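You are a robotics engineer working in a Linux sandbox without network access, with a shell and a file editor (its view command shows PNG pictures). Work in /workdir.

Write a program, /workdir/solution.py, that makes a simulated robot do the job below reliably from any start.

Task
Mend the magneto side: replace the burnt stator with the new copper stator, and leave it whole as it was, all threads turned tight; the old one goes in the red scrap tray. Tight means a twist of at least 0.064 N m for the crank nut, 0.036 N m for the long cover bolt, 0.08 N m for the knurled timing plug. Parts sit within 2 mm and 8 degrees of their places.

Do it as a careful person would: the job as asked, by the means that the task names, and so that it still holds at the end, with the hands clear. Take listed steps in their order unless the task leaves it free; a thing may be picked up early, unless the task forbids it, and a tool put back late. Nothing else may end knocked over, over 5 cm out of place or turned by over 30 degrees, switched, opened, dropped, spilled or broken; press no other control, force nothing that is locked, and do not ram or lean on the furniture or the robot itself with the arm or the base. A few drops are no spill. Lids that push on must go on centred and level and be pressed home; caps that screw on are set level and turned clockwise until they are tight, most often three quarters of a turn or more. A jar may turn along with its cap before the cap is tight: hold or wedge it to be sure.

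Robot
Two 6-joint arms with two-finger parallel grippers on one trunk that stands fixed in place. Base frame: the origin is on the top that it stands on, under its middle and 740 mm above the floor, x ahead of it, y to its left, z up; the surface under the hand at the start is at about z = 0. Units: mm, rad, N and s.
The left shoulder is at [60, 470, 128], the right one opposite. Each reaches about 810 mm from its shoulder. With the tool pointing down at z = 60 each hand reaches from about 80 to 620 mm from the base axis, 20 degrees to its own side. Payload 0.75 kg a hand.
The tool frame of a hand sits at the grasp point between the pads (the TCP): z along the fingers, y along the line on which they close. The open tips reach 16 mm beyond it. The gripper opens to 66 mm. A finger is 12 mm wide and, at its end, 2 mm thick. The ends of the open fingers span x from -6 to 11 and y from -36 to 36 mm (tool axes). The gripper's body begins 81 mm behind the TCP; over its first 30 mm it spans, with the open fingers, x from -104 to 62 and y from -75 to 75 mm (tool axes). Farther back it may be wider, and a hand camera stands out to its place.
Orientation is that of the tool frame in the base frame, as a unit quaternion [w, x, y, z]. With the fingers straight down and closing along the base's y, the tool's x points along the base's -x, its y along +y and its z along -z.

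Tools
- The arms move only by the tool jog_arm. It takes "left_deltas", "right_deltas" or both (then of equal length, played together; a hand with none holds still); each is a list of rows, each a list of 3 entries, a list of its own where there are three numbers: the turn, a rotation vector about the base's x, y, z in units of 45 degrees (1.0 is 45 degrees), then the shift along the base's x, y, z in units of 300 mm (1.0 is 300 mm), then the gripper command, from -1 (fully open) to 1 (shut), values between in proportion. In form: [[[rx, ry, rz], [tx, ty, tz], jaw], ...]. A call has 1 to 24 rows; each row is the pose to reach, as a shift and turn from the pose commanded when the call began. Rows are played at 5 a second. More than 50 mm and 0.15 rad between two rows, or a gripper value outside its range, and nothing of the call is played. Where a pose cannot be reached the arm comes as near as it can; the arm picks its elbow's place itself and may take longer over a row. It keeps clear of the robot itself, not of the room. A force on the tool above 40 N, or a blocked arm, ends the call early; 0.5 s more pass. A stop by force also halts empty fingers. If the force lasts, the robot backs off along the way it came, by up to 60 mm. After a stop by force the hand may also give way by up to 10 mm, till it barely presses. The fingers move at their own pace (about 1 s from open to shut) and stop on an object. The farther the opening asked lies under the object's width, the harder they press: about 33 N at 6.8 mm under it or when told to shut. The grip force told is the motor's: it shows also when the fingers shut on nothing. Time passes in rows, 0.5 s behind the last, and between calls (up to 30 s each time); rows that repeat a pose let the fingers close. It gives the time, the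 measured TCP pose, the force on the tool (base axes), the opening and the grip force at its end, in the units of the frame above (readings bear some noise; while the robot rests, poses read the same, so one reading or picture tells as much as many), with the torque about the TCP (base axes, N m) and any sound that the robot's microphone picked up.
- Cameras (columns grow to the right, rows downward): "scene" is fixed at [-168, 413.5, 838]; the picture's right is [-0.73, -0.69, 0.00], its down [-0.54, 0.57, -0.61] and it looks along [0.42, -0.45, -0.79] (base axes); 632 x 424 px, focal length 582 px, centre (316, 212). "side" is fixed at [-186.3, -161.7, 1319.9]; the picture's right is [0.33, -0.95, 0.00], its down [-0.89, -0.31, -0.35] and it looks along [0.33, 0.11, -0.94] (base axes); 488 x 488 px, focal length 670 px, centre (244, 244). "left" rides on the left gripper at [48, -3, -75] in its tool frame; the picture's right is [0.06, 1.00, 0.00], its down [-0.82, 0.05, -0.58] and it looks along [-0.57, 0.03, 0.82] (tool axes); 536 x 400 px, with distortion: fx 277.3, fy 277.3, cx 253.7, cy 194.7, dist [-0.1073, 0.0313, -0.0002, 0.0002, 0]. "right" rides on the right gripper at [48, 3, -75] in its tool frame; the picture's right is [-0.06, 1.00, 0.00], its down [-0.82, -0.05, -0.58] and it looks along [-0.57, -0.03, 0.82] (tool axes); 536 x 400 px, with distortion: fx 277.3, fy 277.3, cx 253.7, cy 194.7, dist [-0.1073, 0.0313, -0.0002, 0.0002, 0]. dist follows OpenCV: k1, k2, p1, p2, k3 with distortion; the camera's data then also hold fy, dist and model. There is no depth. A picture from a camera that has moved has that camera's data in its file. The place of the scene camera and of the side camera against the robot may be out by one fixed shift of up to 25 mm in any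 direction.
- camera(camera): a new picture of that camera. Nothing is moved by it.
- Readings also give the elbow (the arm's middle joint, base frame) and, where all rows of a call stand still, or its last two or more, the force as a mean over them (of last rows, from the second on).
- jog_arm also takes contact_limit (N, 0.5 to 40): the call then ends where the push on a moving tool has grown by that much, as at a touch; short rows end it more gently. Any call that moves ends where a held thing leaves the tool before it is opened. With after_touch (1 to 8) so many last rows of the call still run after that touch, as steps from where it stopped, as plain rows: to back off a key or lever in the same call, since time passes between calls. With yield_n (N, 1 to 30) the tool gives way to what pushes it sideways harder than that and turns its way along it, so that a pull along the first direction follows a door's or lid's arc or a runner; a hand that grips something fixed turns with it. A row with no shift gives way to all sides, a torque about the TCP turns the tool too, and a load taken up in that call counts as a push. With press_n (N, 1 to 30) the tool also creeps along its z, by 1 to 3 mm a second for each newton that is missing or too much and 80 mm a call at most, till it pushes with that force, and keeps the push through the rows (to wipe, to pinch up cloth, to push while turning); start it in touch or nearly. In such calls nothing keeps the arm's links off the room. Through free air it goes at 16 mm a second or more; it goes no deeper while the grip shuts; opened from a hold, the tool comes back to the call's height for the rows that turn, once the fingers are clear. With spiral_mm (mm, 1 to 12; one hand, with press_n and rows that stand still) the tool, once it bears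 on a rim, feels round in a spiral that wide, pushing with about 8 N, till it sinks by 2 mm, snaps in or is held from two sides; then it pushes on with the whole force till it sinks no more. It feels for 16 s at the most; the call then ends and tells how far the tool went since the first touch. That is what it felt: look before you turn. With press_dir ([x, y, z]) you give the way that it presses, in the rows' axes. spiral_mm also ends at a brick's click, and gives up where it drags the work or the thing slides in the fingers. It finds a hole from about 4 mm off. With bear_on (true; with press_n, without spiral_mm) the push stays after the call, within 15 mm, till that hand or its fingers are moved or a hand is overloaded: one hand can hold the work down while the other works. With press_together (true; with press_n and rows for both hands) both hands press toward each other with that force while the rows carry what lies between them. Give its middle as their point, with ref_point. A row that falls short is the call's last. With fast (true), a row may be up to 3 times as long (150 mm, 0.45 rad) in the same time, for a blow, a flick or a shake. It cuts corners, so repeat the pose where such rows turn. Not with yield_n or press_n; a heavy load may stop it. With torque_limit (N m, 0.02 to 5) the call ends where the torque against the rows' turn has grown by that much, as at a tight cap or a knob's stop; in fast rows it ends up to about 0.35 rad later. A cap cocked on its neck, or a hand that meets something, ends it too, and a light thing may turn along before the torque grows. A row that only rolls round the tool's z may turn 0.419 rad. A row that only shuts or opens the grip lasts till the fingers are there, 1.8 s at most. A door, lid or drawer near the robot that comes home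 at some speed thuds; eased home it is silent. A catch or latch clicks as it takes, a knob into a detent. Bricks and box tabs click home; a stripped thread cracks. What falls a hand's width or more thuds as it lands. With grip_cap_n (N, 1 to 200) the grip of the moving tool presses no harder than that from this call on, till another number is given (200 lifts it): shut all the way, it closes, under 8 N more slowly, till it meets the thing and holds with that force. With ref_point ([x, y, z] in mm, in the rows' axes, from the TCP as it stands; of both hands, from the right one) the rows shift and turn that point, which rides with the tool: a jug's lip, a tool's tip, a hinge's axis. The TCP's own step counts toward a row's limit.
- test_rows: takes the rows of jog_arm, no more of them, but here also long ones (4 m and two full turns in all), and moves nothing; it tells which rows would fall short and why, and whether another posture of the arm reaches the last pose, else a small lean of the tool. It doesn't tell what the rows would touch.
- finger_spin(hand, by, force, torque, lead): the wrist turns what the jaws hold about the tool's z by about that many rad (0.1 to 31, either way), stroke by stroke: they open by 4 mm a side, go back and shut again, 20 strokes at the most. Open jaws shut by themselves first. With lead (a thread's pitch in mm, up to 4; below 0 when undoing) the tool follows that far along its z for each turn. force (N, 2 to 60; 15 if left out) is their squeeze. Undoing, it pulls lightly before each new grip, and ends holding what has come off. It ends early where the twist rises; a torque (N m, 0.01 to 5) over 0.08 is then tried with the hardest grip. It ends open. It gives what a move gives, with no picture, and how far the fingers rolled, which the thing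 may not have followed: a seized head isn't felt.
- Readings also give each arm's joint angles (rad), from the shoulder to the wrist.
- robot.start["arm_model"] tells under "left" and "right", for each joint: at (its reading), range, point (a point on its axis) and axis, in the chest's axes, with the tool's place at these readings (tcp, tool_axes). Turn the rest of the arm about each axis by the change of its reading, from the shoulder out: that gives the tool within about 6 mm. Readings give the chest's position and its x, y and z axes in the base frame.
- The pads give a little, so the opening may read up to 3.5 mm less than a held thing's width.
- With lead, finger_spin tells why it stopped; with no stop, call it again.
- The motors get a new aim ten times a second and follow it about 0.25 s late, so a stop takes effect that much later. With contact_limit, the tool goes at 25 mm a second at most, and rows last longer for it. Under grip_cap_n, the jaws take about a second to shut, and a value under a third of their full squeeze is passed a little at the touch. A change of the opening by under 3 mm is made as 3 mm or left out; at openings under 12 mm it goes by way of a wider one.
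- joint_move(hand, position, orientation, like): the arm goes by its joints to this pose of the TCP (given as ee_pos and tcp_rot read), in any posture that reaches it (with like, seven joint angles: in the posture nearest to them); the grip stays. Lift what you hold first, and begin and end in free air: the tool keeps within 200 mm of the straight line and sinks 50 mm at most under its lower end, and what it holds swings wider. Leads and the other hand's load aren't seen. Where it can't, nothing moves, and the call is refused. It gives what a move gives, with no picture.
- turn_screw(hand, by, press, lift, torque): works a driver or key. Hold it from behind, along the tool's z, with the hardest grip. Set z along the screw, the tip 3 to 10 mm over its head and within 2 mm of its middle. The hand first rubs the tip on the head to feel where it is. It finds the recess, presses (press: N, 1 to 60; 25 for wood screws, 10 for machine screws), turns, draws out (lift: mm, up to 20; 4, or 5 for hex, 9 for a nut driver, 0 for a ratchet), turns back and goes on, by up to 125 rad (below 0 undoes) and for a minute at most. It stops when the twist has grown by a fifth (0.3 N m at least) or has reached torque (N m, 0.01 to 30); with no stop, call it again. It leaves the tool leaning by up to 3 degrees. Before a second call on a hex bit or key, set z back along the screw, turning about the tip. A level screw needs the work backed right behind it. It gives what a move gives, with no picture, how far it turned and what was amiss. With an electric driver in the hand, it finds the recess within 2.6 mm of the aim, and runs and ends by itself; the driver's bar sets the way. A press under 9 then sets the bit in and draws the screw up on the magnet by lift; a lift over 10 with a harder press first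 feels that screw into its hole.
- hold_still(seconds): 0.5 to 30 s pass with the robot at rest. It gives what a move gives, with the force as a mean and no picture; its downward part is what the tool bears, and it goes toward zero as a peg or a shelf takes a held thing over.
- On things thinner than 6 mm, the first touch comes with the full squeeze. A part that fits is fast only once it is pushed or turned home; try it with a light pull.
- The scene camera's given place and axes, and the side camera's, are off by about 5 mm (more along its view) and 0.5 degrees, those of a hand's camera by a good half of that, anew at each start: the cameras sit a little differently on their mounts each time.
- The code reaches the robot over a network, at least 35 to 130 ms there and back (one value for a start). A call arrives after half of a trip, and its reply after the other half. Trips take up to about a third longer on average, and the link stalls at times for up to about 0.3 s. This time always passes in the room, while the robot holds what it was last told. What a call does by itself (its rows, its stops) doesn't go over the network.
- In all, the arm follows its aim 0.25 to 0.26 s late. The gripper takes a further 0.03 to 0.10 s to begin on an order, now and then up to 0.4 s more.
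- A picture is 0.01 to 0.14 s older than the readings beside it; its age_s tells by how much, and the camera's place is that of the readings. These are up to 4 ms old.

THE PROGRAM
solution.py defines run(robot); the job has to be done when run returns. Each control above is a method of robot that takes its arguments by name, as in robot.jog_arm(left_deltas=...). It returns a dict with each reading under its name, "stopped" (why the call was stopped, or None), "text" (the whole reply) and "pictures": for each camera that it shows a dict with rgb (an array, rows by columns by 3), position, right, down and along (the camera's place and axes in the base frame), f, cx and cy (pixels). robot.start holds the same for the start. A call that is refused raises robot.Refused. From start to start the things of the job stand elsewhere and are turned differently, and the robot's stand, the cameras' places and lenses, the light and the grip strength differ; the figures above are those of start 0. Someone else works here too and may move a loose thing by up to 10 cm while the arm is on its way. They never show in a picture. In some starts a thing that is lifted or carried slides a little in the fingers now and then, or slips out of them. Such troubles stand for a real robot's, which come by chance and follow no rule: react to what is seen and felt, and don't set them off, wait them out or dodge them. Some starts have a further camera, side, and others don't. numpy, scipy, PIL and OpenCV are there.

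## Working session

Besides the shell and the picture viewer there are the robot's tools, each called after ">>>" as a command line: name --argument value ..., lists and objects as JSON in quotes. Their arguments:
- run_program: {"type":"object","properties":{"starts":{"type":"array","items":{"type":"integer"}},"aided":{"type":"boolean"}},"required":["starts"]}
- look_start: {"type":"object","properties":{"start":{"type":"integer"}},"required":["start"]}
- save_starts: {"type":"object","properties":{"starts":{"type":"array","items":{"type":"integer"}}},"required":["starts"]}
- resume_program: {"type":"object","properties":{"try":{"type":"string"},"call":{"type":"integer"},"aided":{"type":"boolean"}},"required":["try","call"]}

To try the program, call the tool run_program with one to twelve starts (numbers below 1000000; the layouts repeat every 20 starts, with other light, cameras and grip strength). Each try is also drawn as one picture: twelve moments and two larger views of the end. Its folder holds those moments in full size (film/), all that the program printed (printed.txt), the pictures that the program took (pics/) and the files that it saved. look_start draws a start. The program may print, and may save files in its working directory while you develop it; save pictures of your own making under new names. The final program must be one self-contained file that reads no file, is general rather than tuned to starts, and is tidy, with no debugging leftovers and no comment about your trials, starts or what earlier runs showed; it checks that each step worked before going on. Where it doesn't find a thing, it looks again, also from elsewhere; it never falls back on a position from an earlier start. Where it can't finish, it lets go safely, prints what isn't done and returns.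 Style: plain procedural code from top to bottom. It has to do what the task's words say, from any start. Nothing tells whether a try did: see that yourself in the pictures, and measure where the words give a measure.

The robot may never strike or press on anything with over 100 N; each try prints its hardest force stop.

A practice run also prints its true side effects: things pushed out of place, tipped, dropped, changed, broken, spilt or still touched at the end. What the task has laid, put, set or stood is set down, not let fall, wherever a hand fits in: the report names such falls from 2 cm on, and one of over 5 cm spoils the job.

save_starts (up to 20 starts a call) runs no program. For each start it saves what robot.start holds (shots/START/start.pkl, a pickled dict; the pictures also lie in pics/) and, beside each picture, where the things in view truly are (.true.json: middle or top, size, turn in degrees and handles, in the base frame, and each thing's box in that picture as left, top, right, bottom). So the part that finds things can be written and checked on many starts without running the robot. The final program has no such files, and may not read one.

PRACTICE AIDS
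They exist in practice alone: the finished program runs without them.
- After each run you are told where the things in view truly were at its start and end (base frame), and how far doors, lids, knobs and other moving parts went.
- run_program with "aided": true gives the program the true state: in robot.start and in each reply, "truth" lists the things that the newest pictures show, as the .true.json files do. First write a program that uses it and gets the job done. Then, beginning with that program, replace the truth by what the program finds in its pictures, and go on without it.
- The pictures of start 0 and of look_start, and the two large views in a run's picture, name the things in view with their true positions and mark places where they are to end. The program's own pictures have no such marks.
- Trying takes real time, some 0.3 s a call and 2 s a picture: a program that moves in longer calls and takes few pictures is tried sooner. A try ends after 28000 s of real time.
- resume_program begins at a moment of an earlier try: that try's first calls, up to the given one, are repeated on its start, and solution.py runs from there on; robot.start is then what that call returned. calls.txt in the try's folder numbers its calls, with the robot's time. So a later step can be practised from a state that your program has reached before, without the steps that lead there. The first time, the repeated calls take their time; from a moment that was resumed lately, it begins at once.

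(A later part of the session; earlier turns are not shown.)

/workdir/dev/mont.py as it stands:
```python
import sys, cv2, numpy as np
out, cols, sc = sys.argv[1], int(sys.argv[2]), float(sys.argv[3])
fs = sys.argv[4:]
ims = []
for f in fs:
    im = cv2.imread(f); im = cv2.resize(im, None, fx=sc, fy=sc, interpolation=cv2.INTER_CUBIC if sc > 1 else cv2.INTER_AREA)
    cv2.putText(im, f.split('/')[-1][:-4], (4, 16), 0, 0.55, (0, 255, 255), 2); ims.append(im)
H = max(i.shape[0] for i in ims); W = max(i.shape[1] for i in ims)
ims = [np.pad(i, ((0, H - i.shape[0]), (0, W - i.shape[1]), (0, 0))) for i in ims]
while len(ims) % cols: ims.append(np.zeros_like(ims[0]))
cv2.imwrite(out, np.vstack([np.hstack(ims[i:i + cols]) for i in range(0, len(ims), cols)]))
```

```bash
cd /workdir; export OMP_NUM_THREADS=1 OPENBLAS_NUM_THREADS=1; cat > dev/lib1.py <<'E'
import numpy as np, cv2, pickle, time, os
from scipy.spatial.transform import Rotation as Rot
np.set_printoptions(precision=2, suppress=True, linewidth=160)
S = {}
def rv(v): return cv2.Rodrigues(np.asarray(v, float))[0]
def logR(R): return Rot.from_matrix(R).as_rotvec()
def q2R(q): return Rot.from_quat([q[1], q[2], q[3], q[0]]).as_matrix()
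def R2q(R):
    x, y, z, w = Rot.from_matrix(R).as_quat(); return [w, x, y, z]
DOWN = np.diag([-1., 1., -1.]); UP = np.array([0, 0, 1.])
def Rz(d): return rv([0, 0, np.radians(d)])
JI = [0, 1, 3, 4, 5, 6]
MOUNT = {'left': ((47.44, -3.02, -75.25), (-0.49, -0.4615, 1.4591)), 'right': ((47.81, 2.45, -75.18), (-0.4688, -0.4974, 1.5742))}
SH = {'left': np.array([60, 470.]), 'right': np.array([60, -470.])}
def radial(h, p):
    d = np.array(p[:2]) - SH[h]; return np.degrees(np.arctan2(d[1], d[0]))
def call(name, **k):
    r = getattr(S['robot'], name)(**k)
    if 'left_ee_pos' in r: S['r'] = r
    S['log'].append((name, k, {a: b for a, b in r.items() if a != 'pictures'}))
    return r
def dump(): pickle.dump(S['log'], open('log.pkl', 'wb'))
def qread(h, r=None): return np.array((r or S['r'])[h + '_joint angles'], float)[JI]
def model(start, h):
    m = start['arm_model'][h]
    ax = np.array(m['axis'])[JI]; ax /= np.linalg.norm(ax, axis=1)[:, None]
    u, _, vt = np.linalg.svd(np.array(m['tool_axes']).T)
    c = np.array([0, 0, 128.])
    return dict(at=np.array(m['at'])[JI], pt=np.array(m['point'])[JI] + c, ax=ax, p=np.array(m['tcp']) + c, R=u @ vt, rng=np.array(m['range'])[JI])
def fk(M, q, jac=False):
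    R = np.eye(3); t = np.zeros(3); A = []; P = []
    for i in range(6):
        A.append(R @ M['ax'][i]); P.append(R @ M['pt'][i] + t)
        Ri = rv(M['ax'][i] * (q[i] - M['at'][i]))
        t = t + R @ (M['pt'][i] - Ri @ M['pt'][i]); R = R @ Ri
    p = R @ M['p'] + t; Rt = R @ M['R']
    if not jac: return p, Rt
    A = np.array(A); P = np.array(P)
    return p, Rt, np.vstack([np.cross(A, p - P).T, A.T])
def ik(M, p, R, q):
    q = np.array(q, float)
    for i in range(60):
        p0, R0, J = fk(M, q, True)
        e = np.r_[(p - p0) / 300, logR(R @ R0.T)]
        if np.abs(e).max() < 1e-6: break
        J = J.copy(); J[:3] /= 300
        d = np.linalg.solve(J.T @ J + 1e-6 * np.eye(6), J.T @ e)
        q += d * min(1, 0.3 / np.abs(d).max())
    return q
def torq(M, q):
    p, R, J = fk(M, q, True)
    return (J[:3] + np.cross(J[3:].T, -R[:, 2] * 130).T)[2] / 500
def qerr(h, q):
    x = S['cal'][h]; return x[:6] + torq(S['M'][h], q) * np.array([0, x[12], x[13], x[14], x[14], 0])
def fkt(h, q):
    p, R = fk(S['M'][h], q + qerr(h, q)); return p - S['cal'][h][15:18] * 100, R
def ikt(h, p, R, q):
    qt = ik(S['M'][h], np.array(p, float) + S['cal'][h][15:18] * 100, R, q + S['cal'][h][:6])
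    return qt - qerr(h, qt - S['cal'][h][:6])
def pose(h): return fkt(h, qread(h))
def play(h, q):
    t = torq(S['M'][h], q)
    return np.array([2.5, -15 * t[1], 9., 3, 6, 4.5]) / 1000, np.array([0, -18 * t[1], 9., 0, 0, 0]) / 1000
def qrows(h, qs, jaw=None, hold=1, gain=0.8, tol=0.001, **k):
    """lead the joints through the readings qs"""
    M = S['M'][h]; q0 = qread(h); s = S['s'][h].copy()
    if jaw is not None: S['jaw'][h] = jaw
    band, sag = play(h, q0); qc0 = q0 + band * s - sag
    p0, R0 = fk(M, qc0); rows = []; at = q0.copy()
    for q in qs:
        e = q - at; mv = np.abs(e) > tol
        s = np.where(mv, s + (np.sign(e) - s) * gain, s); at = np.where(mv, q, at)
        b, g = play(h, at); qc = at + b * s - g
        p, R = fk(M, qc)
        rows.append([list(logR(R @ R0.T) / (np.pi / 4)), list((p - p0) / 300), S['jaw'][h]])
    r = call('jog_arm', **{h + '_deltas': rows + rows[-1:] * hold}, **k)
    q1 = qread(h); d = q1 - q0
    s = np.clip((qc + g - q1) / b, -1, 1)
    S['s'][h] = np.where((np.abs(d) > 0.0025) & (d * s > 0), np.sign(d), s)
    if r['stopped']: print('STOP', r['stopped']); S['s'][h] *= 0
    return r
def line(h, p, R, step=35., astep=0.12, **k):
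    q = qread(h); p0, R0 = fkt(h, q); p = np.array(p, float); w = logR(R @ R0.T)
    n = int(max(1, np.ceil(np.linalg.norm(p - p0) / step), np.ceil(np.linalg.norm(w) / astep)))
    qs = []
    for i in range(1, n + 1):
        q = ikt(h, p0 + (p - p0) * i / n, rv(w * i / n) @ R0, q); qs.append(q)
    for i in range(0, n, 20):
        r = qrows(h, qs[i:i + 20], **k)
        if r['stopped']: break
    return r
def settle(h, p, R, n=8, tol=0.6, log=False):
    qd = ikt(h, p, R, qread(h))
    for i in range(n):
        p0, R0 = pose(h); e = p - p0; a = np.degrees(np.linalg.norm(logR(R @ R0.T)))
        if log: print('   ', i, e, round(a, 2), np.round((qd - qread(h)) * 1000), S['s'][h])
        if np.linalg.norm(e[:2]) < tol and abs(e[2]) < 1.5 * tol and a < 0.5: break
        qrows(h, [qd], tol=0.0013)
    return p - pose(h)[0]
def go(h, p, R, **k):
    line(h, p, R); return settle(h, np.array(p, float), R, **k)
def jmove(h, p, R):
    q = ikt(h, np.array(p, float), R, qread(h)); pp, RR = fk(S['M'][h], q)
    r = call('joint_move', hand=h, position=list(map(float, pp)), orientation=R2q(RR), like=[q[0], q[1], 0, q[2], q[3], q[4], q[5]])
    b, g = play(h, q); S['s'][h] = np.clip((q + g - qread(h)) / b, -1, 1)
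    return r
def still(h, jaw, n=1, **k):
    S['jaw'][h] = jaw
    return call('jog_arm', **{h + '_deltas': [[[0, 0, 0], [0, 0, 0], jaw]] * n}, **k)
def jawof(w): return float(np.clip(1 - w / 33., -1, 1))
def snap(cam, tag):
    r = call('camera', camera=cam)
    pic = r['pictures'][cam]
    d = dict(pic); d['read'] = {a: b for a, b in S['r'].items() if a not in ('pictures', 'text', 'arm_model')}
    d['truth'] = r.get('truth'); d['cam'] = cam
    pickle.dump(d, open(tag + '.pkl', 'wb'))
    cv2.imwrite(tag + '.png', pic['rgb'][:, :, ::-1])
    return d
def tr(name, r=None): return [t for t in (r or S['r'])['truth'] if name in t['name']]
def say(h, tag=''):
    r = S['r']; p, R = pose(h)
    print(tag, 't', r['clock'], 'p', p, 'tilt', np.degrees(R[:2, 2]), 'F', r[h + '_force'], 'M', r[h + '_moment'], 'w', r[h + '_grip_width'], r[h + '_grip_force'], 'q7', qread(h)[5])
def extra(r): print('   |', ' / '.join(l for l in r['text'].split('\n') if not l.startswith(('left_', 'right_', 'chest', 'clock'))))
def setup(robot, key):
    S['robot'] = robot; S['r'] = robot.start; S['log'] = []
    S['jaw'] = {h: jawof(robot.start[h + '_grip_width']) if robot.start[h + '_grip_force'] < 3 else 1. for h in SH}
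    st = pickle.load(open('/workdir/runs/004_start%d/start.pkl' % key, 'rb'))
    S['M'] = {h: model(st, h) for h in SH}
    c = pickle.load(open('/workdir/dev/cal0.pkl', 'rb'))
    S['cal'] = {h: c[key, h] for h in SH}; S['s'] = {h: np.zeros(6) for h in SH}
BOLT = [80 * np.array([np.cos(a), np.sin(a), 0]) for a in np.radians([92, 212, 332])]
E
cat > /tmp/p.py <<'E'
def run(robot):
    setup(robot, 16); E = np.array([245, 60, 0.]); h = 'left'
    jmove('right', [250, -380, 280], DOWN)
    b = E + BOLT[0]; R = Rz(radial(h, b)) @ DOWN
    print(go(h, b + 170 * UP, R, log=True)); say(h); snap(h, 'a0')
    still(h, jawof(24))
    print(go(h, b + 146 * UP, R, log=True)); say(h); snap(h, 'a1')
    print(go(h, b + 133 * UP, R, log=True)); say(h); snap(h, 'a2')
    r = still(h, 1., 3, grip_cap_n=15); say(h); extra(r); d = snap(h, 'a3'); print(tr('bolt', d))
    for i in range(4):
        r = call('finger_spin', hand=h, by=-6., force=20, lead=-1.); say(h); extra(r); d = snap(h, 'b%d' % i); print([(t['centre'], t['yaw'], t['tilt']) for t in tr('bolt', d)])
    dump()
E
cat dev/lib1.py /tmp/p.py > solution.py
```

```text
(no output)
```

>>> run_program --starts '[16]' --aided true

```text
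start 16: the program ran to its end; ended at 68 s after 33 calls; force stops 0; side effects: none; picture: runs/005_start16/film.png
truly, at the start (base frame, mm): small sprocket middle [270.0, -72.0, 69.0], turned -90.0 degrees; domed magneto cover middle [244.0, 69.0, 94.0], turned -90.0 degrees; neutral switch middle [200.0, -65.0, 64.0], turned -90.0 degrees; copper stator middle [61.0, -233.0, 8.0], turned 158.0 degrees; sprocket collar middle [270.0, -72.0, 81.0], turned -90.0 degrees; long cover bolt middle [316.0, 22.0, 88.0], turned -90.0 degrees; long cover bolt middle [242.0, 140.0, 88.0], turned -90.0 degrees; long cover bolt middle [177.0, 18.0, 88.0], turned -90.0 degrees; knurled timing plug middle [245.0, 60.0, 130.0], turned -90.0 degrees; mag scrap top [210.0, 274.0, 4.0], turned -95.0 degrees; red scrap tray middle [210.0, 274.0, 11.0], turned -95.0 degrees; leaflet middle [513.0, -98.0, 133.0], turned -88.0 degrees
truly, at the end (base frame, mm): small sprocket middle [270.0, -72.0, 69.0], turned -90.0 degrees; domed magneto cover middle [244.0, 69.0, 94.0], turned -90.0 degrees; oil seal middle [270.0, -72.0, 55.0], turned -90.0 degrees; neutral switch middle [200.0, -65.0, 64.0], turned -90.0 degrees; copper stator middle [61.0, -233.0, 8.0], turned 158.0 degrees; sprocket collar middle [270.0, -72.0, 81.0], turned -90.0 degrees; long cover bolt middle [316.0, 22.0, 88.0], turned -90.0 degrees; long cover bolt middle [242.0, 140.0, 88.0], turned -88.0 degrees; long cover bolt middle [177.0, 18.0, 88.0], turned -90.0 degrees; knurled timing plug middle [245.0, 60.0, 130.0], turned -90.0 degrees; mag scrap top [210.0, 274.0, 4.0], turned -95.0 degrees; red scrap tray middle [210.0, 274.0, 11.0], turned -95.0 degrees; leaflet middle [513.0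, -98.0, 133.0], turned -88.0 degrees
.  1. -1. -1.]
    1 [ 0.62 -0.47  1.49] 0.29 [-1. -2. -2.  1. -0. -3.] [-1.  -0.8  1.   1.  -1.  -1. ]
    2 [-0.11  0.88 -0.79] 0.25 [-1.  1.  2.  1.  2. -3.] [-1.   -1.   -1.    1.   -0.67 -1.  ]
    3 [ 1.05 -1.25 -0.28] 0.19 [-1.  5. -5.  1. -0.  1.] [-1.  -1.   1.   1.   0.6 -1. ]
    4 [-1.58 -0.37 -0.79] 0.17 [ 4.  1.  2.  1. -0.  1.] [ 0.46  1.   -1.    1.    0.6   0.92]
    5 [-1.49 -0.55 -0.79] 0.14 [ 4.  1.  2.  1. -1.  1.] [1.   1.   0.8  1.   0.43 1.  ]
    6 [-0.22 -0.5   0.17] 0.21 [ 1. -0. -0.  1. -1. -3.] [ 1.    0.91  0.94  1.   -0.95  1.  ]
[-0.22 -0.5   0.17]
 t 24.5 p [242.43 140.45 132.83] tilt [-0.01  0.12] F [0.6, -0.2, 3.9] M [-0.05, -0.04, -0.02] w 23.7 0.1 q7 0.023
 t 26.3 p [241.75 141.7  130.83] tilt [-0.12  0.32] F [1.5, -3.4, 4.5] M [0.31, 0.05, -0.02] w 16.8 13.1 q7 0.019
   | left joints allow a turn about the tool's z of: [2.967, -2.967]
[{'name': 'long cover bolt', 'centre': [316.0, 22.0, 88.0], 'size': [14.0, 14.0, 73.0], 'yaw': -90.0, 'tilt': 0, 'foot_top_z': [51.0, 124.0]}, {'name': 'long cover bolt', 'centre': [242.0, 140.0, 88.0], 'size': [14.0, 14.0, 73.0], 'yaw': -90.0, 'tilt': 0, 'foot_top_z': [51.0, 124.0]}, {'name': 'long cover bolt', 'centre': [177.0, 18.0, 88.0], 'size': [14.0, 14.0, 73.0], 'yaw': -90.0, 'tilt': 0, 'foot_top_z': [51.0, 124.0]}]
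 t 60.5 p [214.16 159.66 131.13] tilt [-2.41  2.83] F [-0.5, 0.6, 2.3] M [0.27, 0.08, -0.05] w 0.0 25.5 q7 1.883
   | fingers rolled: -1.065 / strokes: 2 / stopped: the grip shut on nothing
[([316.0, 22.0, 88.0], -90.0, 0), ([242.0, 140.0, 88.0], -88.0, 0), ([177.0, 18.0, 88.0], -90.0, 0)]
 t 62.8 p [214.16 159.66 131.13] tilt [-2.41  2.83] F [-0.5, -0.1, 0.8] M [0.24, 0.1, -0.01] w 0.0 25.5 q7 1.883
   | fingers rolled: 0.0 / strokes: 0 / stopped: the jaws are shut, and hold nothing
[([316.0, 22.0, 88.0], -90.0, 0), ([242.0, 140.0, 88.0], -88.0, 0), ([177.0, 18.0, 88.0], -90.0, 0)]
 t 65.1 p [214.16 159.66 131.13] tilt [-2.41  2.83] F [0.2, 0.2, 1.2] M [0.18, 0.1, -0.01] w 0.0 25.5 q7 1.883
   | fingers rolled: 0.0 / strokes: 0 / stopped: the jaws are shut, and hold nothing
[([316.0, 22.0, 88.0], -90.0, 0), ([242.0, 140.0, 88.0], -88.0, 0), ([177.0, 18.0, 88.0], -90.0, 0)]
 t 67.4 p [214.34 159.3  131.11] tilt [-2.36  2.72] F [-1.1, -0.1, 2.0] M [0.18, 0.03, -0.02] w 0.0 25.1 q7 1.883
   | fingers rolled: 0.0 / strokes: 0 / stopped: the jaws are shut, and hold nothing
[([316.0, 22.0, 88.0], -90.0, 0), ([242.0, 140.0, 88.0], -88.0, 0), ([177.0, 18.0, 88.0], -90.0, 0)]
```

```bash
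cd /workdir; head -30 runs/005_start16/printed.txt | cut -c1-200; cat runs/005_start16/calls.txt | cut -c1-150 | tail -14; python3 dev/mont.py /tmp/m.png 3 1 runs/005_start16/{a0,a1,a2,a3,b0}.png
```

```text
    0 [-0.04  0.27  1.98] 0.4 [-3. -3. -3.  6.  5. -1.] [-0.34  1.    1.    0.98 -1.   -1.  ]
    1 [-0.72 -0.41  0.21] 0.37 [ 1. -3.  3.  3. -4.  4.] [-1.   -0.83 -1.    1.   -0.06  0.11]
    2 [ 0.07 -0.23  1.39] 0.31 [ 1. -3. -1. -1.  0.  4.] [-1. -1.  1.  1. -1.  1.]
    3 [-0.39  0.62 -0.17] 0.21 [ 1. -2.  3. -1.  0. -3.] [-1. -1. -1.  1. -1.  1.]
    4 [ 0.36 -0.75 -0.66] 0.24 [ 1.  4. -3. -1.  1. -3.] [-1.   -1.    1.    1.   -0.83 -1.  ]
    5 [-0.56  0.95 -1.22] 0.36 [ 1.  0.  4. -1.  1.  4.] [-1.    1.   -1.    1.   -0.83 -1.  ]
    6 [-0.6   1.02 -0.46] 0.41 [ 1. -2.  4. -1.  1. -6.] [-1.    0.82  1.    1.   -0.83 -0.64]
    7 [ 0.59 -0.35  1.6 ] 0.48 [ 1. -2. -3. -3.  1. -6.] [-1.   -0.78  1.    0.33 -0.83 -1.  ]
[-1.01 -0.29  0.42]
 t 13.1 p [243.22 140.24 169.58] tilt [0.17 0.15] F [0.9, -0.9, -7.2] M [-0.21, 0.05, 0.02] w 66.0 0.1 q7 0.023
    0 [ 0.3  -1.46 -1.28] 0.46 [  1.   1.   3.   1. -11.  -4.] [-1.    1.    1.    1.   -1.   -0.19]
    1 [-0.31 -0.35  0.75] 0.26 [ 1.  1. -4.  1.  5. -4.] [-1.  1.  1.  1. -1. -1.]
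[-0.31 -0.35  0.75]
 t 17.0 p [242.51 140.3  145.25] tilt [ 0.1  -0.08] F [2.2, -1.9, 4.5] M [0.33, 0.13, -0.02] w 23.7 0.0 q7 0.024
    0 [-0.77  0.51 -0.23] 0.08 [ 1. -2.  4.  1. -1. -1.] [-1.  1.  1.  1. -1. -1.]
    1 [ 0.62 -0.47  1.49] 0.29 [-1. -2. -2.  1. -0. -3.] [-1.  -0.8  1.   1.  -1.  -1. ]
    2 [-0.11  0.88 -0.79] 0.25 [-1.  1.  2.  1.  2. -3.] [-1.   -1.   -1.    1.   -0.67 -1.  ]
    3 [ 1.05 -1.25 -0.28] 0.19 [-1.  5. -5.  1. -0.  1.] [-1.  -1.   1.   1.   0.6 -1. ]
    4 [-1.58 -0.37 -0.79] 0.17 [ 4.  1.  2.  1. -0.  1.] [ 0.46  1.   -1.    1.    0.6   0.92]
    5 [-1.49 -0.55 -0.79] 0.14 [ 4.  1.  2.  1. -1.  1.] [1.   1.   0.8  1.   0.43 1.  ]
    6 [-0.22 -0.5   0.17] 0.21 [ 1. -0. -0.  1. -1. -3.] [ 1.    0.91  0.94  1.   -0.95  1.  ]
[-0.22 -0.5   0.17]
 t 24.5 p [242.43 140.45 132.83] tilt [-0.01  0.12] F [0.6, -0.2, 3.9] M [-0.05, -0.04, -0.02] w 23.7 0.1 q7 0.023
 t 26.3 p [241.75 141.7  130.83] tilt [-0.12  0.32] F [1.5, -3.4, 4.5] M [0.31, 0.05, -0.02] w 16.8 13.1 q7 0.019
   | left joints allow a turn about the tool's z of: [2.967, -2.967]
[{'name': 'long cover bolt', 'centre': [316.0, 22.0, 88.0], 'size': [14.0, 14.0, 73.0], 'yaw': -90.0, 'tilt': 0, 'foot_top_z': [51.0, 124.0]}, {'name': 'long cover bolt', 'centre': [242.0, 140.0, 88.0
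 t 60.5 p [214.16 159.66 131.13] tilt [-2.41  2.83] F [-0.5, 0.6, 2.3] M [0.27, 0.08, -0.05] w 0.0 25.5 q7 1.883
   | fingers rolled: -1.065 / strokes: 2 / stopped: the grip shut on nothing
[([316.0, 22.0, 88.0], -90.0, 0), ([242.0, 140.0, 88.0], -88.0, 0), ([177.0, 18.0, 88.0], -90.0, 0)]
 t 62.8 p [214.16 159.66 131.13] tilt [-2.41  2.83] F [-0.5, -0.1, 0.8] M [0.24, 0.1, -0.01] w 0.0 25.5 q7 1.883
20 22.4 s jog_arm
21 23.5 s jog_arm
22 24.5 s jog_arm
23 24.7 s camera
24 26.3 s jog_arm
25 26.4 s camera
26 60.5 s finger_spin
27 60.6 s camera
28 62.8 s finger_spin
29 62.9 s camera
30 65.1 s finger_spin
31 65.2 s camera
32 67.4 s finger_spin
33 67.5 s camera
```

View /tmp/m.png

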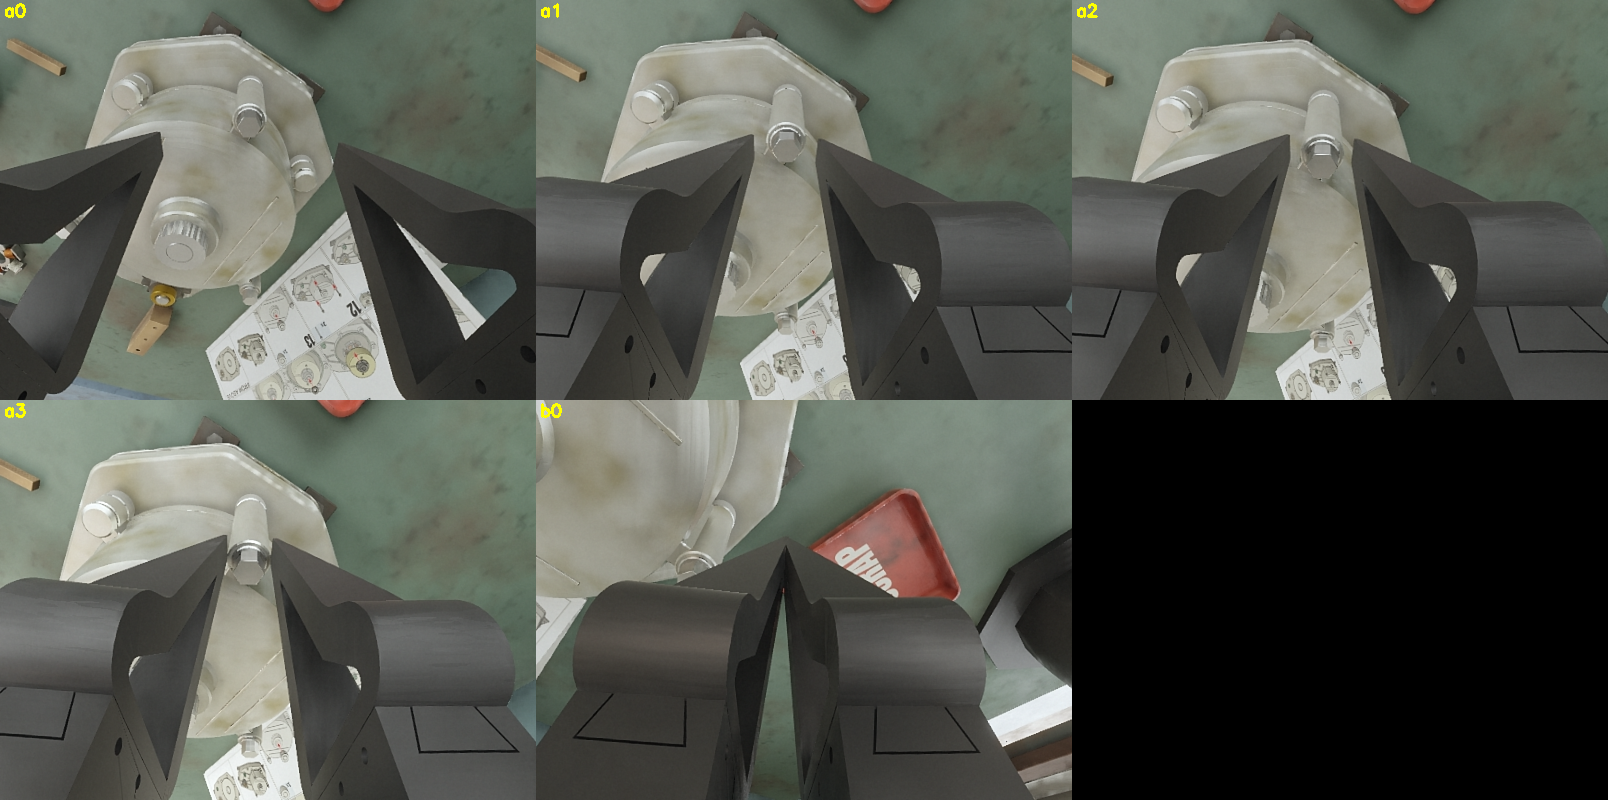

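View /workdir/runs/005_start16/film.png

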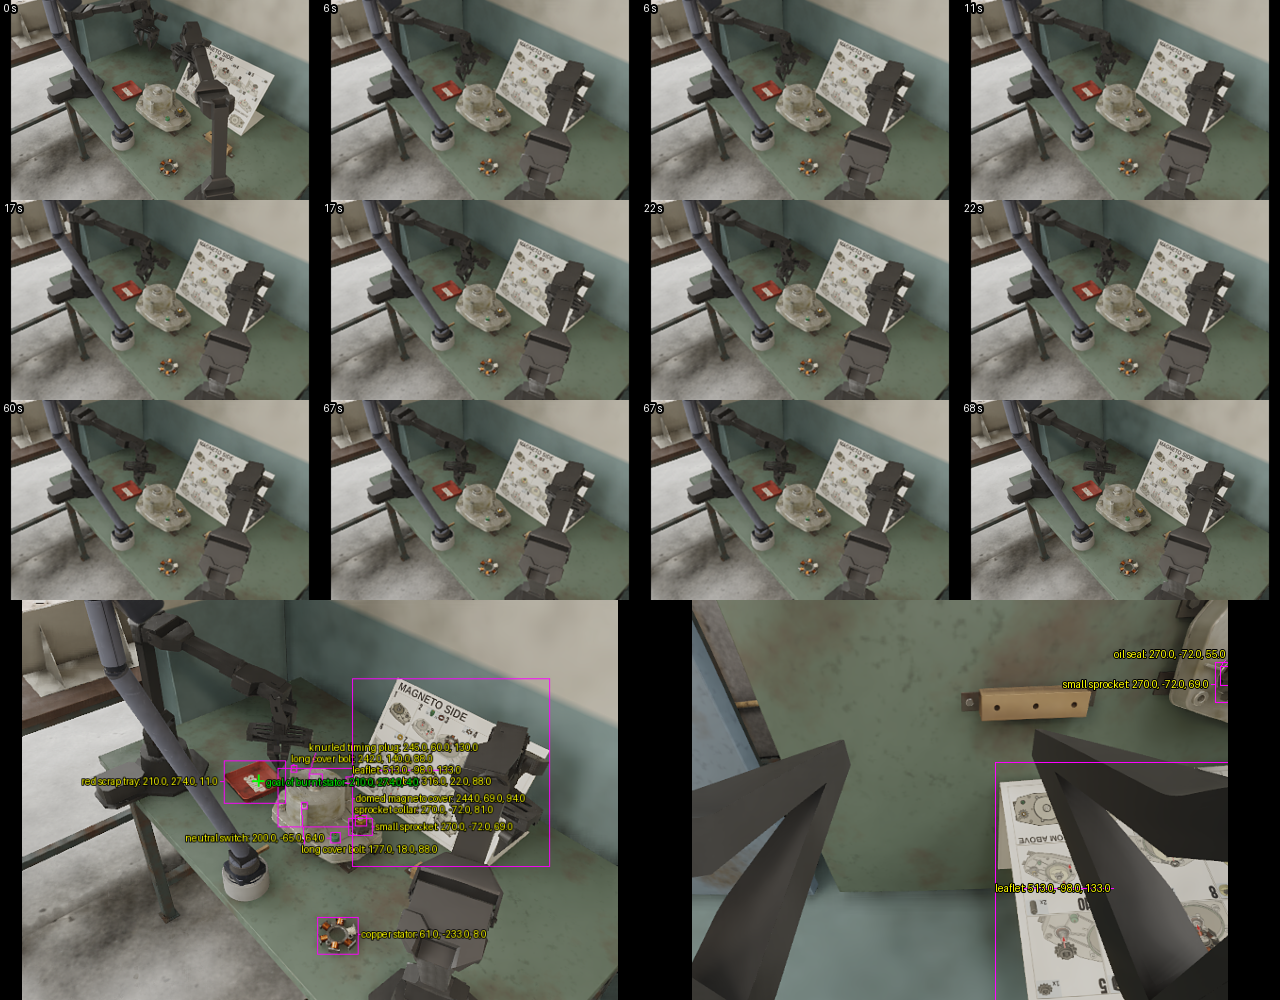

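```bash
cd /workdir; cat > /tmp/p.py <<'E'
def run(robot):
    setup(robot, 16)
    S['M'] = {h: model(robot.start, h) for h in SH}; S['cal'] = {h: np.zeros(18) for h in SH}
    pickle.dump(dict(robot.start), open('start.pkl', 'wb'))
    for h in SH:
        sg = 1 if h == 'left' else -1
        jmove(h, [280, 330 * sg, 200], Rz(-90 * sg) @ DOWN)
        for i, w in enumerate((66, 50, 34, 18, 6, 0)):
            still(h, jawof(w), 6); snap(h, 'f%s%d' % (h[0], i))
        still(h, -1, 6)
    h = 'left'; p = np.array([300, 60, 260.]); R = Rz(radial(h, p)) @ DOWN
    for dz in (60, 0, 60, 0):
        line(h, p + dz * UP, R); q0 = qread(h); t0 = S['r']['clock']; print('move', dz, pose(h)[0] - p - dz * UP)
        for t in (0.5, 0.5, 1, 2, 4, 8, 16):
            call('hold_still', seconds=t); print('  ', round(S['r']['clock'] - t0, 1), np.round((qread(h) - q0) * 1000), pose(h)[0] - p - dz * UP, S['r']['left_force'])
    dump()
E
cat dev/lib1.py /tmp/p.py > solution.py
```

```text
(no output)
```

>>> run_program --starts '[16,2,10,8]' --aided true

```text
start 16: the program ran to its end; ended at 189 s after 60 calls; force stops 0; side effects: none; picture: runs/006_start16/film.png
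truly, at the start (base frame, mm): small sprocket middle [270.0, -72.0, 69.0], turned -90.0 degrees; domed magneto cover middle [244.0, 69.0, 94.0], turned -90.0 degrees; neutral switch middle [200.0, -65.0, 64.0], turned -90.0 degrees; copper stator middle [61.0, -233.0, 8.0], turned 158.0 degrees; sprocket collar middle [270.0, -72.0, 81.0], turned -90.0 degrees; long cover bolt middle [316.0, 22.0, 88.0], turned -90.0 degrees; long cover bolt middle [242.0, 140.0, 88.0], turned -90.0 degrees; long cover bolt middle [177.0, 18.0, 88.0], turned -90.0 degrees; knurled timing plug middle [245.0, 60.0, 130.0], turned -90.0 degrees; mag scrap top [210.0, 274.0, 4.0], turned -95.0 degrees; red scrap tray middle [210.0, 274.0, 11.0], turned -95.0 degrees; leaflet middle [513.0, -98.0, 133.0], turned -88.0 degrees
truly, at the end (base frame, mm): small sprocket middle [270.0, -72.0, 69.0], turned -90.0 degrees; domed magneto cover middle [244.0, 69.0, 94.0], turned -90.0 degrees; oil seal middle [270.0, -72.0, 55.0], turned -90.0 degrees; neutral switch middle [200.0, -65.0, 64.0], turned -90.0 degrees; copper stator middle [61.0, -233.0, 8.0], turned 158.0 degrees; sprocket collar middle [270.0, -72.0, 81.0], turned -90.0 degrees; long cover bolt middle [316.0, 22.0, 88.0], turned -90.0 degrees; long cover bolt middle [242.0, 140.0, 88.0], turned -90.0 degrees; long cover bolt middle [177.0, 18.0, 88.0], turned -90.0 degrees; knurled timing plug middle [245.0, 60.0, 130.0], turned -90.0 degrees; mag scrap top [210.0, 274.0, 4.0], turned -95.0 degrees; leaflet middle [513.0, -98.0, 133.0], turned -88.0 degrees; red scrap tray middle [210.0, 274.0, 11.0], turned -95.0 degrees
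move 60 [-5.25  7.58 -9.55]
   1.1 [ 0.  0. -2.  0.  2.  0.] [-5.42  7.87 -9.05] [-7.4, 14.5, -10.6]
   2.3 [ 0.  0. -4.  0.  2.  0.] [-5.38  7.81 -8.55] [-6.9, 12.5, -8.6]
   4.0 [ 0.  0. -4.  0.  2.  0.] [-5.38  7.81 -8.55] [-6.2, 11.2, -8.1]
   6.6 [ 0.  1. -5.  0.  2.  2.] [-5.27  7.63 -8.77] [-5.8, 9.2, -6.7]
   11.3 [ 0.  1. -7.  0.  4.  2.] [-5.44  7.91 -8.27] [-4.6, 6.9, -4.0]
   19.9 [ 0.  3. -9. -2.  4.  2.] [-4.94  7.71 -8.7 ] [-3.4, 4.9, -4.0]
   36.5 [  0.   7. -11.  -2.   6.   2.] [ -4.74   7.37 -10.07] [-2.1, 4.2, -1.5]
move 0 [ 1.94 -0.26  3.17]
   1.1 [0. 0. 2. 0. 0. 0.] [ 1.83 -0.08  2.6 ] [11.8, -20.7, 10.6]
   2.3 [0. 0. 2. 0. 0. 0.] [ 1.83 -0.08  2.6 ] [10.3, -18.9, 9.6]
   3.9 [ 0. -2.  2.  0.  0.  0.] [1.69 0.15 3.55] [10.5, -18.4, 7.7]
   6.5 [ 0. -4.  3.  0. -2.  0.] [1.71 0.13 4.22] [11.5, -20.5, 9.6]
   11.1 [ 0. -6.  7.  2. -2.  0.] [1.03 0.53 4.03] [9.2, -15.5, 7.2]
   19.8 [ 0. -9.  9.  2. -3.  0.] [0.82 0.89 4.89] [6.1, -10.6, 4.8]
   36.4 [  0. -13.  10.   2.  -5.   0.] [0.69 1.11 6.51] [3.2, -5.7, 1.8]
move 60 [ -4.53  10.89 -15.48]
   1.1 [ 0.  2. -1.  0.  1.  0.] [ -4.43  10.72 -16.15] [-8.3, 13.9, -11.3]
   2.3 [ 0.  2. -1.  0.  1.  0.] [ -4.43  10.72 -16.15] [-7.8, 13.9, -10.7]
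   3.9 [ 0.  2. -3.  0.  1.  0.] [ -4.38  10.63 -15.64] [-7.1, 11.4, -8.6]
   6.5 [ 0.  2. -5.  0.  1.  0.] [ -4.33  10.55 -15.12] [-5.1, 9.4, -6.8]
   11.2 [ 0.  3. -5.  0.  1.  0.] [ -4.24  10.39 -15.59] [-4.1, 7.8, -5.6]
   19.8 [ 0.  3. -7.  0.  3.  0.] [ -4.39  10.65 -15.07] [-1.9, 4.8, -2.9]
   36.5 [ 0.  5. -8.  0.  3.  0.] [ -4.19  10.31 -15.74] [-1.3, 1.4, -1.1]
move 0 [ 0.06 -0.64  0.04]
   1.2 [ 0. -1.  0.  0.  0.  0.] [-0.   -0.53  0.52] [10.0, -15.8, 8.5]
   2.3 [ 0. -1.  0.  0.  0.  0.] [-0.   -0.53  0.52] [9.2, -15.5, 6.7]
   4.0 [ 0. -1.  2.  0.  0.  0.] [-0.11 -0.35 -0.05] [8.0, -14.3, 6.1]
   6.6 [ 0. -3.  2.  0.  0.  0.] [-0.25 -0.12  0.9 ] [6.7, -12.7, 4.7]
   11.2 [ 0. -5.  2.  0. -2.  0.] [-0.18 -0.23  1.85] [4.7, -10.2, 3.7]
   19.9 [ 0. -8.  3. -2. -2.  0.] [-0.11  0.4   2.99] [4.0, -7.7, 3.1]
   36.5 [  2. -12.   5.  -2.  -2.   0.] [-1.31  0.57  4.31] [5.2, -6.0, 3.5]

start 2: the program ran to its end; ended at 185 s after 60 calls; force stops 0; side effects: none; picture: runs/006_start2/film.png
truly, at the start (base frame, mm): small sprocket middle [220.0, -122.0, 69.0], turned -90.0 degrees; domed magneto cover middle [194.0, 19.0, 94.0], turned -90.0 degrees; neutral switch middle [150.0, -115.0, 64.0], turned -90.0 degrees; copper stator middle [107.0, -226.0, 8.0], turned 70.0 degrees; sprocket collar middle [220.0, -122.0, 81.0], turned -90.0 degrees; long cover bolt middle [266.0, -28.0, 88.0], turned -90.0 degrees; long cover bolt middle [192.0, 90.0, 88.0], turned -90.0 degrees; long cover bolt middle [127.0, -32.0, 88.0], turned -90.0 degrees; knurled timing plug middle [195.0, 10.0, 130.0], turned -90.0 degrees; mag scrap top [226.0, 229.0, 4.0], turned -86.0 degrees; leaflet middle [446.0, -118.0, 133.0], turned -87.0 degrees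; red scrap tray middle [226.0, 229.0, 11.0], turned -86.0 degrees
truly, at the end (base frame, mm): small sprocket middle [220.0, -122.0, 69.0], turned -90.0 degrees; domed magneto cover middle [194.0, 19.0, 94.0], turned -90.0 degrees; oil seal middle [220.0, -122.0, 55.0], turned -90.0 degrees; neutral switch middle [150.0, -115.0, 64.0], turned -90.0 degrees; copper stator middle [107.0, -226.0, 8.0], turned 70.0 degrees; sprocket collar middle [220.0, -122.0, 81.0], turned -90.0 degrees; long cover bolt middle [266.0, -28.0, 88.0], turned -90.0 degrees; long cover bolt middle [192.0, 90.0, 88.0], turned -90.0 degrees; long cover bolt middle [127.0, -32.0, 88.0], turned -90.0 degrees; knurled timing plug middle [195.0, 10.0, 130.0], turned -90.0 degrees; mag scrap top [226.0, 229.0, 4.0], turned -86.0 degrees; leaflet middle [446.0, -118.0, 133.0], turned -87.0 degrees; red scrap tray middle [226.0, 229.0, 11.0], turned -86.0 degrees
move 60 [ -2.57   5.97 -15.53]
   1.1 [ 0.  2.  3.  0. -8.  0.] [ -1.63   4.36 -17.23] [7.9, -12.6, 5.3]
   2.2 [ 0.  2.  3.  0. -8.  0.] [ -1.63   4.36 -17.23] [6.8, -11.4, 5.1]
   3.7 [ 0.  0.  3.  0. -8.  0.] [ -1.8    4.66 -16.29] [6.9, -10.7, 4.7]
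   6.3 [ 0.  0.  5.  0. -8.  0.] [ -1.83   4.7  -16.77] [5.4, -9.9, 3.2]
   10.9 [  0.  -1.   7.   0. -10.   0.] [ -1.75   4.56 -16.79] [4.5, -7.8, 2.0]
   19.4 [  2. -12.  26.   0. -21.   0.] [ -2.7    4.3  -16.26] [5.6, -10.4, 5.7]
   36.0 [  2. -17.  29.   0. -22.   0.] [ -3.09   4.97 -14.64] [3.0, -5.3, 1.9]
move 0 [-1.6   3.3   5.87]
   1.1 [ 0.  0. -5.  0.  0.  0.] [-1.33  2.85  7.31] [-3.5, 6.1, -8.1]
   2.1 [ 0.  0. -7.  0.  0.  0.] [-1.23  2.67  7.88] [-2.6, 5.2, -6.6]
   3.7 [ 0.  0. -7.  0.  1.  0.] [-1.33  2.84  7.88] [-2.4, 4.6, -5.8]
   6.3 [ 2. -2. -9.  0.  1.  0.] [-2.18  2.43  9.4 ] [-1.1, 3.6, -4.3]
   10.9 [  2.  -2. -10.   0.   1.   0.] [-2.13  2.34  9.68] [-0.4, 1.2, -3.0]
   19.4 [  2.  -3. -12.   0.   1.  -1.] [-2.1   2.29 10.73] [-0.2, 0.3, -1.1]
   36.0 [  3.  -3. -14.  -2.   1.  -1.] [-2.07  2.06 11.31] [0.6, -0.3, -1.3]
move 60 [ -7.6   13.93 -10.  ]
   1.1 [ 0.  4. -8.  0.  3.  2.] [-7.34 13.5  -9.78] [-9.5, 16.6, -13.6]
   2.2 [ 0.  4. -8.  0.  5.  2.] [-7.54 13.84 -9.77] [-8.6, 15.8, -13.1]
   3.7 [ 0.  4. -8.  0.  5.  2.] [-7.54 13.84 -9.77] [-8.0, 13.7, -10.6]
   6.3 [  0.   4. -10.   0.   5.   2.] [-7.49 13.76 -9.26] [-6.2, 11.6, -8.5]
   10.9 [  0.   5. -12.   0.   5.   2.] [-7.35 13.53 -9.21] [-5.2, 7.8, -5.9]
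   19.4 [ -2.   7. -14.   0.   7.   2.] [-6.53 13.95 -9.61] [-2.8, 5.0, -3.1]
   36.0 [ -2.   9. -15.   0.   7.   2.] [ -6.32  13.59 -10.28] [-1.3, 2.1, -1.0]
move 0 [0.25 0.89 0.11]
   1.1 [0. 0. 0. 0. 0. 0.] [0.25 0.89 0.11] [12.8, -18.8, 9.6]
   2.2 [ 0. -2.  0.  0.  0.  0.] [0.12 1.12 1.06] [11.0, -17.9, 8.4]
   3.7 [ 0. -2.  1.  0. -2.  0.] [0.26 0.87 0.78] [11.4, -19.6, 10.8]
   6.3 [ 0. -3.  3.  0. -2.  0.] [0.08 1.17 0.68] [9.9, -17.4, 7.4]
   10.9 [ 0. -5.  5.  0. -2.  0.] [-0.16  1.59  1.05] [7.6, -13.9, 6.0]
   19.5 [ 0. -9.  7. -2. -3.  0.] [-0.11  2.26  2.37] [6.1, -9.3, 4.0]
   36.0 [  2. -12.   7.  -2.  -3.   0.] [-1.13  2.13  3.79] [2.3, -4.9, 2.1]

start 10: the program ran to its end; ended at 185 s after 60 calls; force stops 0; side effects: none; picture: runs/006_start10/film.png
truly, at the start (base frame, mm): small sprocket middle [270.0, -172.0, 69.0], turned -90.0 degrees; domed magneto cover middle [244.0, -31.0, 94.0], turned -90.0 degrees; neutral switch middle [200.0, -165.0, 64.0], turned -90.0 degrees; copper stator middle [198.0, -254.0, 9.0], turned 174.0 degrees; sprocket collar middle [270.0, -172.0, 81.0], turned -90.0 degrees; long cover bolt middle [316.0, -78.0, 88.0], turned -90.0 degrees; long cover bolt middle [242.0, 40.0, 88.0], turned -90.0 degrees; long cover bolt middle [177.0, -82.0, 88.0], turned -90.0 degrees; knurled timing plug middle [245.0, -40.0, 130.0], turned -90.0 degrees; mag scrap top [165.0, 220.0, 4.0], turned -85.0 degrees; leaflet middle [501.0, -140.0, 133.0], turned -102.0 degrees; red scrap tray middle [165.0, 220.0, 11.0], turned -85.0 degrees
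truly, at the end (base frame, mm): small sprocket middle [270.0, -172.0, 69.0], turned -90.0 degrees; domed magneto cover middle [244.0, -31.0, 94.0], turned -90.0 degrees; neutral switch middle [200.0, -165.0, 64.0], turned -90.0 degrees; copper stator middle [198.0, -254.0, 9.0], turned 174.0 degrees; sprocket collar middle [270.0, -172.0, 81.0], turned -90.0 degrees; long cover bolt middle [316.0, -78.0, 88.0], turned -90.0 degrees; long cover bolt middle [242.0, 40.0, 88.0], turned -90.0 degrees; long cover bolt middle [177.0, -82.0, 88.0], turned -90.0 degrees; knurled timing plug middle [245.0, -40.0, 130.0], turned -90.0 degrees; mag scrap top [165.0, 220.0, 4.0], turned -85.0 degrees; leaflet middle [501.0, -140.0, 133.0], turned -102.0 degrees; red scrap tray middle [165.0, 220.0, 11.0], turned -85.0 degrees
move 60 [ -4.11   5.42 -11.1 ]
   1.1 [ 0.  0. -2.  1.  0.  0.] [ -4.23   5.3  -10.62] [3.2, -6.2, 4.6]
   2.2 [ 0.  0. -2.  1.  0.  0.] [ -4.23   5.3  -10.62] [4.4, -5.7, 4.3]
   3.7 [ 0.  0. -2.  1.  0.  0.] [ -4.23   5.3  -10.62] [2.3, -4.2, 2.9]
   6.3 [0. 0. 0. 1. 0. 0.] [ -4.25   5.34 -11.1 ] [2.9, -3.8, 3.7]
   10.9 [ 0.  0.  0.  1. -2.  0.] [ -4.05   4.99 -11.1 ] [2.4, -3.4, 2.1]
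   19.4 [ 0. -1.  2.  1. -2.  0.] [ -4.17   5.19 -11.12] [2.0, -1.6, 1.2]
   36.0 [-2. -1.  3.  1. -2.  0.] [ -3.37   5.68 -11.36] [0.1, -0.3, 0.2]
move 0 [-1.76  1.65  1.15]
   1.0 [ 0.  0. -6.  0.  0.  0.] [-1.43  1.09  2.87] [-1.5, 2.0, -5.3]
   2.1 [ 0.  0. -7.  0.  0.  0.] [-1.38  1.    3.15] [-0.1, 0.9, -4.3]
   3.7 [ 0. -1. -7.  0.  0.  0.] [-1.45  1.11  3.63] [0.6, 0.5, -3.9]
   6.5 [ 0. -1. -9. -2.  0.  0.] [-1.01  1.12  4.2 ] [0.0, -1.0, -3.1]
   11.0 [  0.  -3. -11.  -2.  -2.   0.] [-0.84  0.83  5.72] [1.0, -2.0, -1.1]
   19.6 [  1.  -5. -13.  -2.  -2.   0.] [-1.29  0.65  7.25] [1.6, -2.7, -0.4]
   36.2 [  1.  -7. -14.  -2.  -2.   0.] [-1.38  0.81  8.48] [0.9, -1.3, 0.2]
move 60 [ -7.22  10.74 -18.04]
   1.0 [ 0.  2.  0.  2. -2.  0.] [ -7.14   9.92 -18.98] [-3.0, 6.1, -3.7]
   2.1 [ 0.  2. -2.  2. -2.  0.] [ -7.09   9.84 -18.47] [-3.4, 5.5, -3.5]
   3.7 [ 0.  2. -2.  2. -2.  0.] [ -7.09   9.84 -18.47] [-3.0, 5.0, -3.5]
   6.2 [ 0.  2. -2.  2. -2.  0.] [ -7.09   9.84 -18.47] [-2.5, 4.5, -2.6]
   10.8 [-2.  2. -2.  2. -2.  0.] [ -6.29  10.3  -18.47] [-0.2, 0.8, -0.5]
   19.4 [-2.  2. -2.  2. -2.  0.] [ -6.29  10.3  -18.47] [-1.9, 1.2, 0.2]
   36.0 [-2.  4. -2.  2. -3.  0.] [ -6.02   9.83 -19.4 ] [-1.6, 0.9, -1.4]
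move 0 [-0.27  0.97  0.77]
   1.1 [0. 0. 0. 0. 0. 0.] [-0.27  0.97  0.77] [11.7, -19.2, 9.2]
   2.2 [0. 0. 0. 0. 0. 0.] [-0.27  0.97  0.77] [10.6, -17.7, 7.9]
   3.7 [ 0. -2.  2.  0.  0.  0.] [-0.51  1.39  1.14] [10.5, -17.3, 7.8]
   6.3 [ 0. -4.  2.  0.  0.  0.] [-0.65  1.62  2.09] [8.6, -15.7, 6.8]
   10.9 [ 0. -6.  4.  0.  0.  0.] [-0.89  2.03  2.46] [7.6, -12.3, 4.7]
   19.5 [ 2. -7.  5.  0. -1.  0.] [-1.73  1.59  2.65] [5.8, -8.9, 3.2]
   36.0 [  2. -13.   5.  -2.  -1.   0.] [-1.82  2.49  5.48] [1.9, -4.4, 0.9]

start 8: the program ran to its end; ended at 185 s after 60 calls; force stops 0; side effects: none; picture: runs/006_start8/film.png
truly, at the start (base frame, mm): small sprocket middle [270.0, -72.0, 69.0], turned -90.0 degrees; domed magneto cover middle [244.0, 69.0, 94.0], turned -90.0 degrees; neutral switch middle [200.0, -65.0, 64.0], turned -90.0 degrees; copper stator middle [159.0, -247.0, 8.0], turned 62.0 degrees; sprocket collar middle [270.0, -72.0, 81.0], turned -90.0 degrees; long cover bolt middle [316.0, 23.0, 88.0], turned -90.0 degrees; long cover bolt middle [242.0, 140.0, 88.0], turned -90.0 degrees; long cover bolt middle [177.0, 18.0, 88.0], turned -90.0 degrees; knurled timing plug middle [245.0, 60.0, 130.0], turned -90.0 degrees; mag scrap top [311.0, 272.0, 4.0], turned -89.0 degrees; leaflet middle [498.0, 0.0, 133.0], turned -90.0 degrees; red scrap tray middle [311.0, 272.0, 11.0], turned -89.0 degrees
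truly, at the end (base frame, mm): small sprocket middle [270.0, -72.0, 69.0], turned -90.0 degrees; domed magneto cover middle [244.0, 69.0, 94.0], turned -90.0 degrees; oil seal middle [270.0, -72.0, 55.0], turned -90.0 degrees; neutral switch middle [200.0, -65.0, 64.0], turned -90.0 degrees; copper stator middle [159.0, -247.0, 8.0], turned 62.0 degrees; sprocket collar middle [270.0, -72.0, 81.0], turned -90.0 degrees; long cover bolt middle [316.0, 23.0, 88.0], turned -90.0 degrees; long cover bolt middle [242.0, 140.0, 88.0], turned -90.0 degrees; long cover bolt middle [177.0, 18.0, 88.0], turned -90.0 degrees; knurled timing plug middle [245.0, 60.0, 130.0], turned -90.0 degrees; mag scrap top [311.0, 272.0, 4.0], turned -89.0 degrees; leaflet middle [498.0, 0.0, 133.0], turned -90.0 degrees; red scrap tray middle [311.0, 272.0, 11.0], turned -89.0 degrees
move 60 [ -4.55   6.47 -10.03]
   1.1 [ 0.  0. -2.  0.  0.  0.] [-4.53  6.43 -9.55] [-6.5, 9.9, -6.8]
   2.2 [ 0.  2. -2.  0.  0.  0.] [ -4.34   6.12 -10.48] [-6.3, 9.6, -4.9]
   3.8 [ 0.  2. -4.  0.  0.  0.] [ -4.32   6.08 -10.  ] [-5.1, 9.5, -5.7]
   6.3 [ 0.  2. -6.  0.  2.  0.] [-4.5   6.38 -9.51] [-4.4, 7.5, -3.2]
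   10.9 [ 2.  4. -7.  0.  2.  0.] [ -5.11   5.58 -10.21] [-3.1, 6.2, -3.6]
   19.4 [ 2.  6. -9.  0.  2.  0.] [ -4.9    5.22 -10.66] [-1.6, 3.2, -1.8]
   36.0 [ 2.  7. -9.  0.  4.  0.] [ -5.01   5.41 -11.13] [-0.9, 2.5, -0.6]
move 0 [-0.71 -0.47  1.9 ]
   1.0 [0. 0. 0. 0. 0. 0.] [-0.71 -0.47  1.9 ] [12.8, -21.2, 10.1]
   2.1 [ 0. -1.  2.  0.  0.  0.] [-0.89 -0.17  1.8 ] [11.7, -19.8, 9.8]
   3.7 [ 0. -1.  2.  0.  0.  0.] [-0.89 -0.17  1.8 ] [11.0, -17.8, 9.0]
   6.2 [ 0. -3.  4.  0. -2.  0.] [-0.93 -0.1   2.18] [9.4, -14.6, 7.8]
   10.8 [ 0. -5.  5.  0. -2.  0.] [-1.12  0.22  2.84] [7.5, -11.8, 5.5]
   19.4 [ 0. -8.  5. -2. -2.  0.] [-0.99  0.77  4.26] [4.9, -8.4, 3.3]
   35.9 [  0. -12.   7.  -2.  -4.   0.] [-1.18  1.08  5.59] [2.6, -5.3, 1.8]
move 60 [ -5.73   9.54 -13.68]
   1.1 [0. 0. 0. 0. 0. 0.] [ -5.73   9.54 -13.68] [-9.7, 16.0, -13.1]
   2.1 [ 0.  0. -2.  0.  0.  0.] [ -5.69   9.47 -13.17] [-8.5, 14.8, -12.3]
   3.7 [ 0.  0. -2.  0.  0.  0.] [ -5.69   9.47 -13.17] [-7.9, 13.5, -10.1]
   6.4 [ 0.  2. -3.  0.  1.  0.] [ -5.59   9.29 -13.84] [-6.6, 11.4, -8.2]
   11.0 [ 0.  2. -5.  0.  1.  0.] [ -5.54   9.22 -13.33] [-5.9, 9.3, -6.0]
   19.5 [ 0.  4. -7.  0.  1.  0.] [ -5.32   8.83 -13.75] [-3.9, 6.2, -3.2]
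   36.1 [ 0.  5. -9.  0.  3.  0.] [ -5.39   8.95 -13.71] [-0.9, 2.2, -1.3]
move 0 [-1.07 -0.23 -1.25]
   1.0 [ 0. -1.  1.  0.  0.  0.] [-1.2  -0.02 -1.06] [12.5, -21.1, 10.2]
   2.1 [ 0. -1.  1.  0.  0.  0.] [-1.2  -0.02 -1.06] [11.3, -19.2, 8.9]
   3.7 [ 0. -1.  1.  0. -2.  0.] [-1.   -0.37 -1.06] [10.1, -18.1, 8.6]
   6.2 [ 0. -3.  3.  0. -2.  0.] [-1.24  0.05 -0.68] [9.4, -16.5, 6.8]
   10.8 [ 0. -5.  5.  0. -2.  0.] [-1.48  0.47 -0.31] [6.8, -13.0, 4.9]
   19.4 [ 0. -8.  7.  0. -3.  0.] [-1.69  0.83  0.54] [5.3, -9.0, 3.5]
   36.0 [  0. -13.   7.   2.  -3.   1.] [-2.36  1.21  2.91] [3.6, -4.3, 0.9]
```

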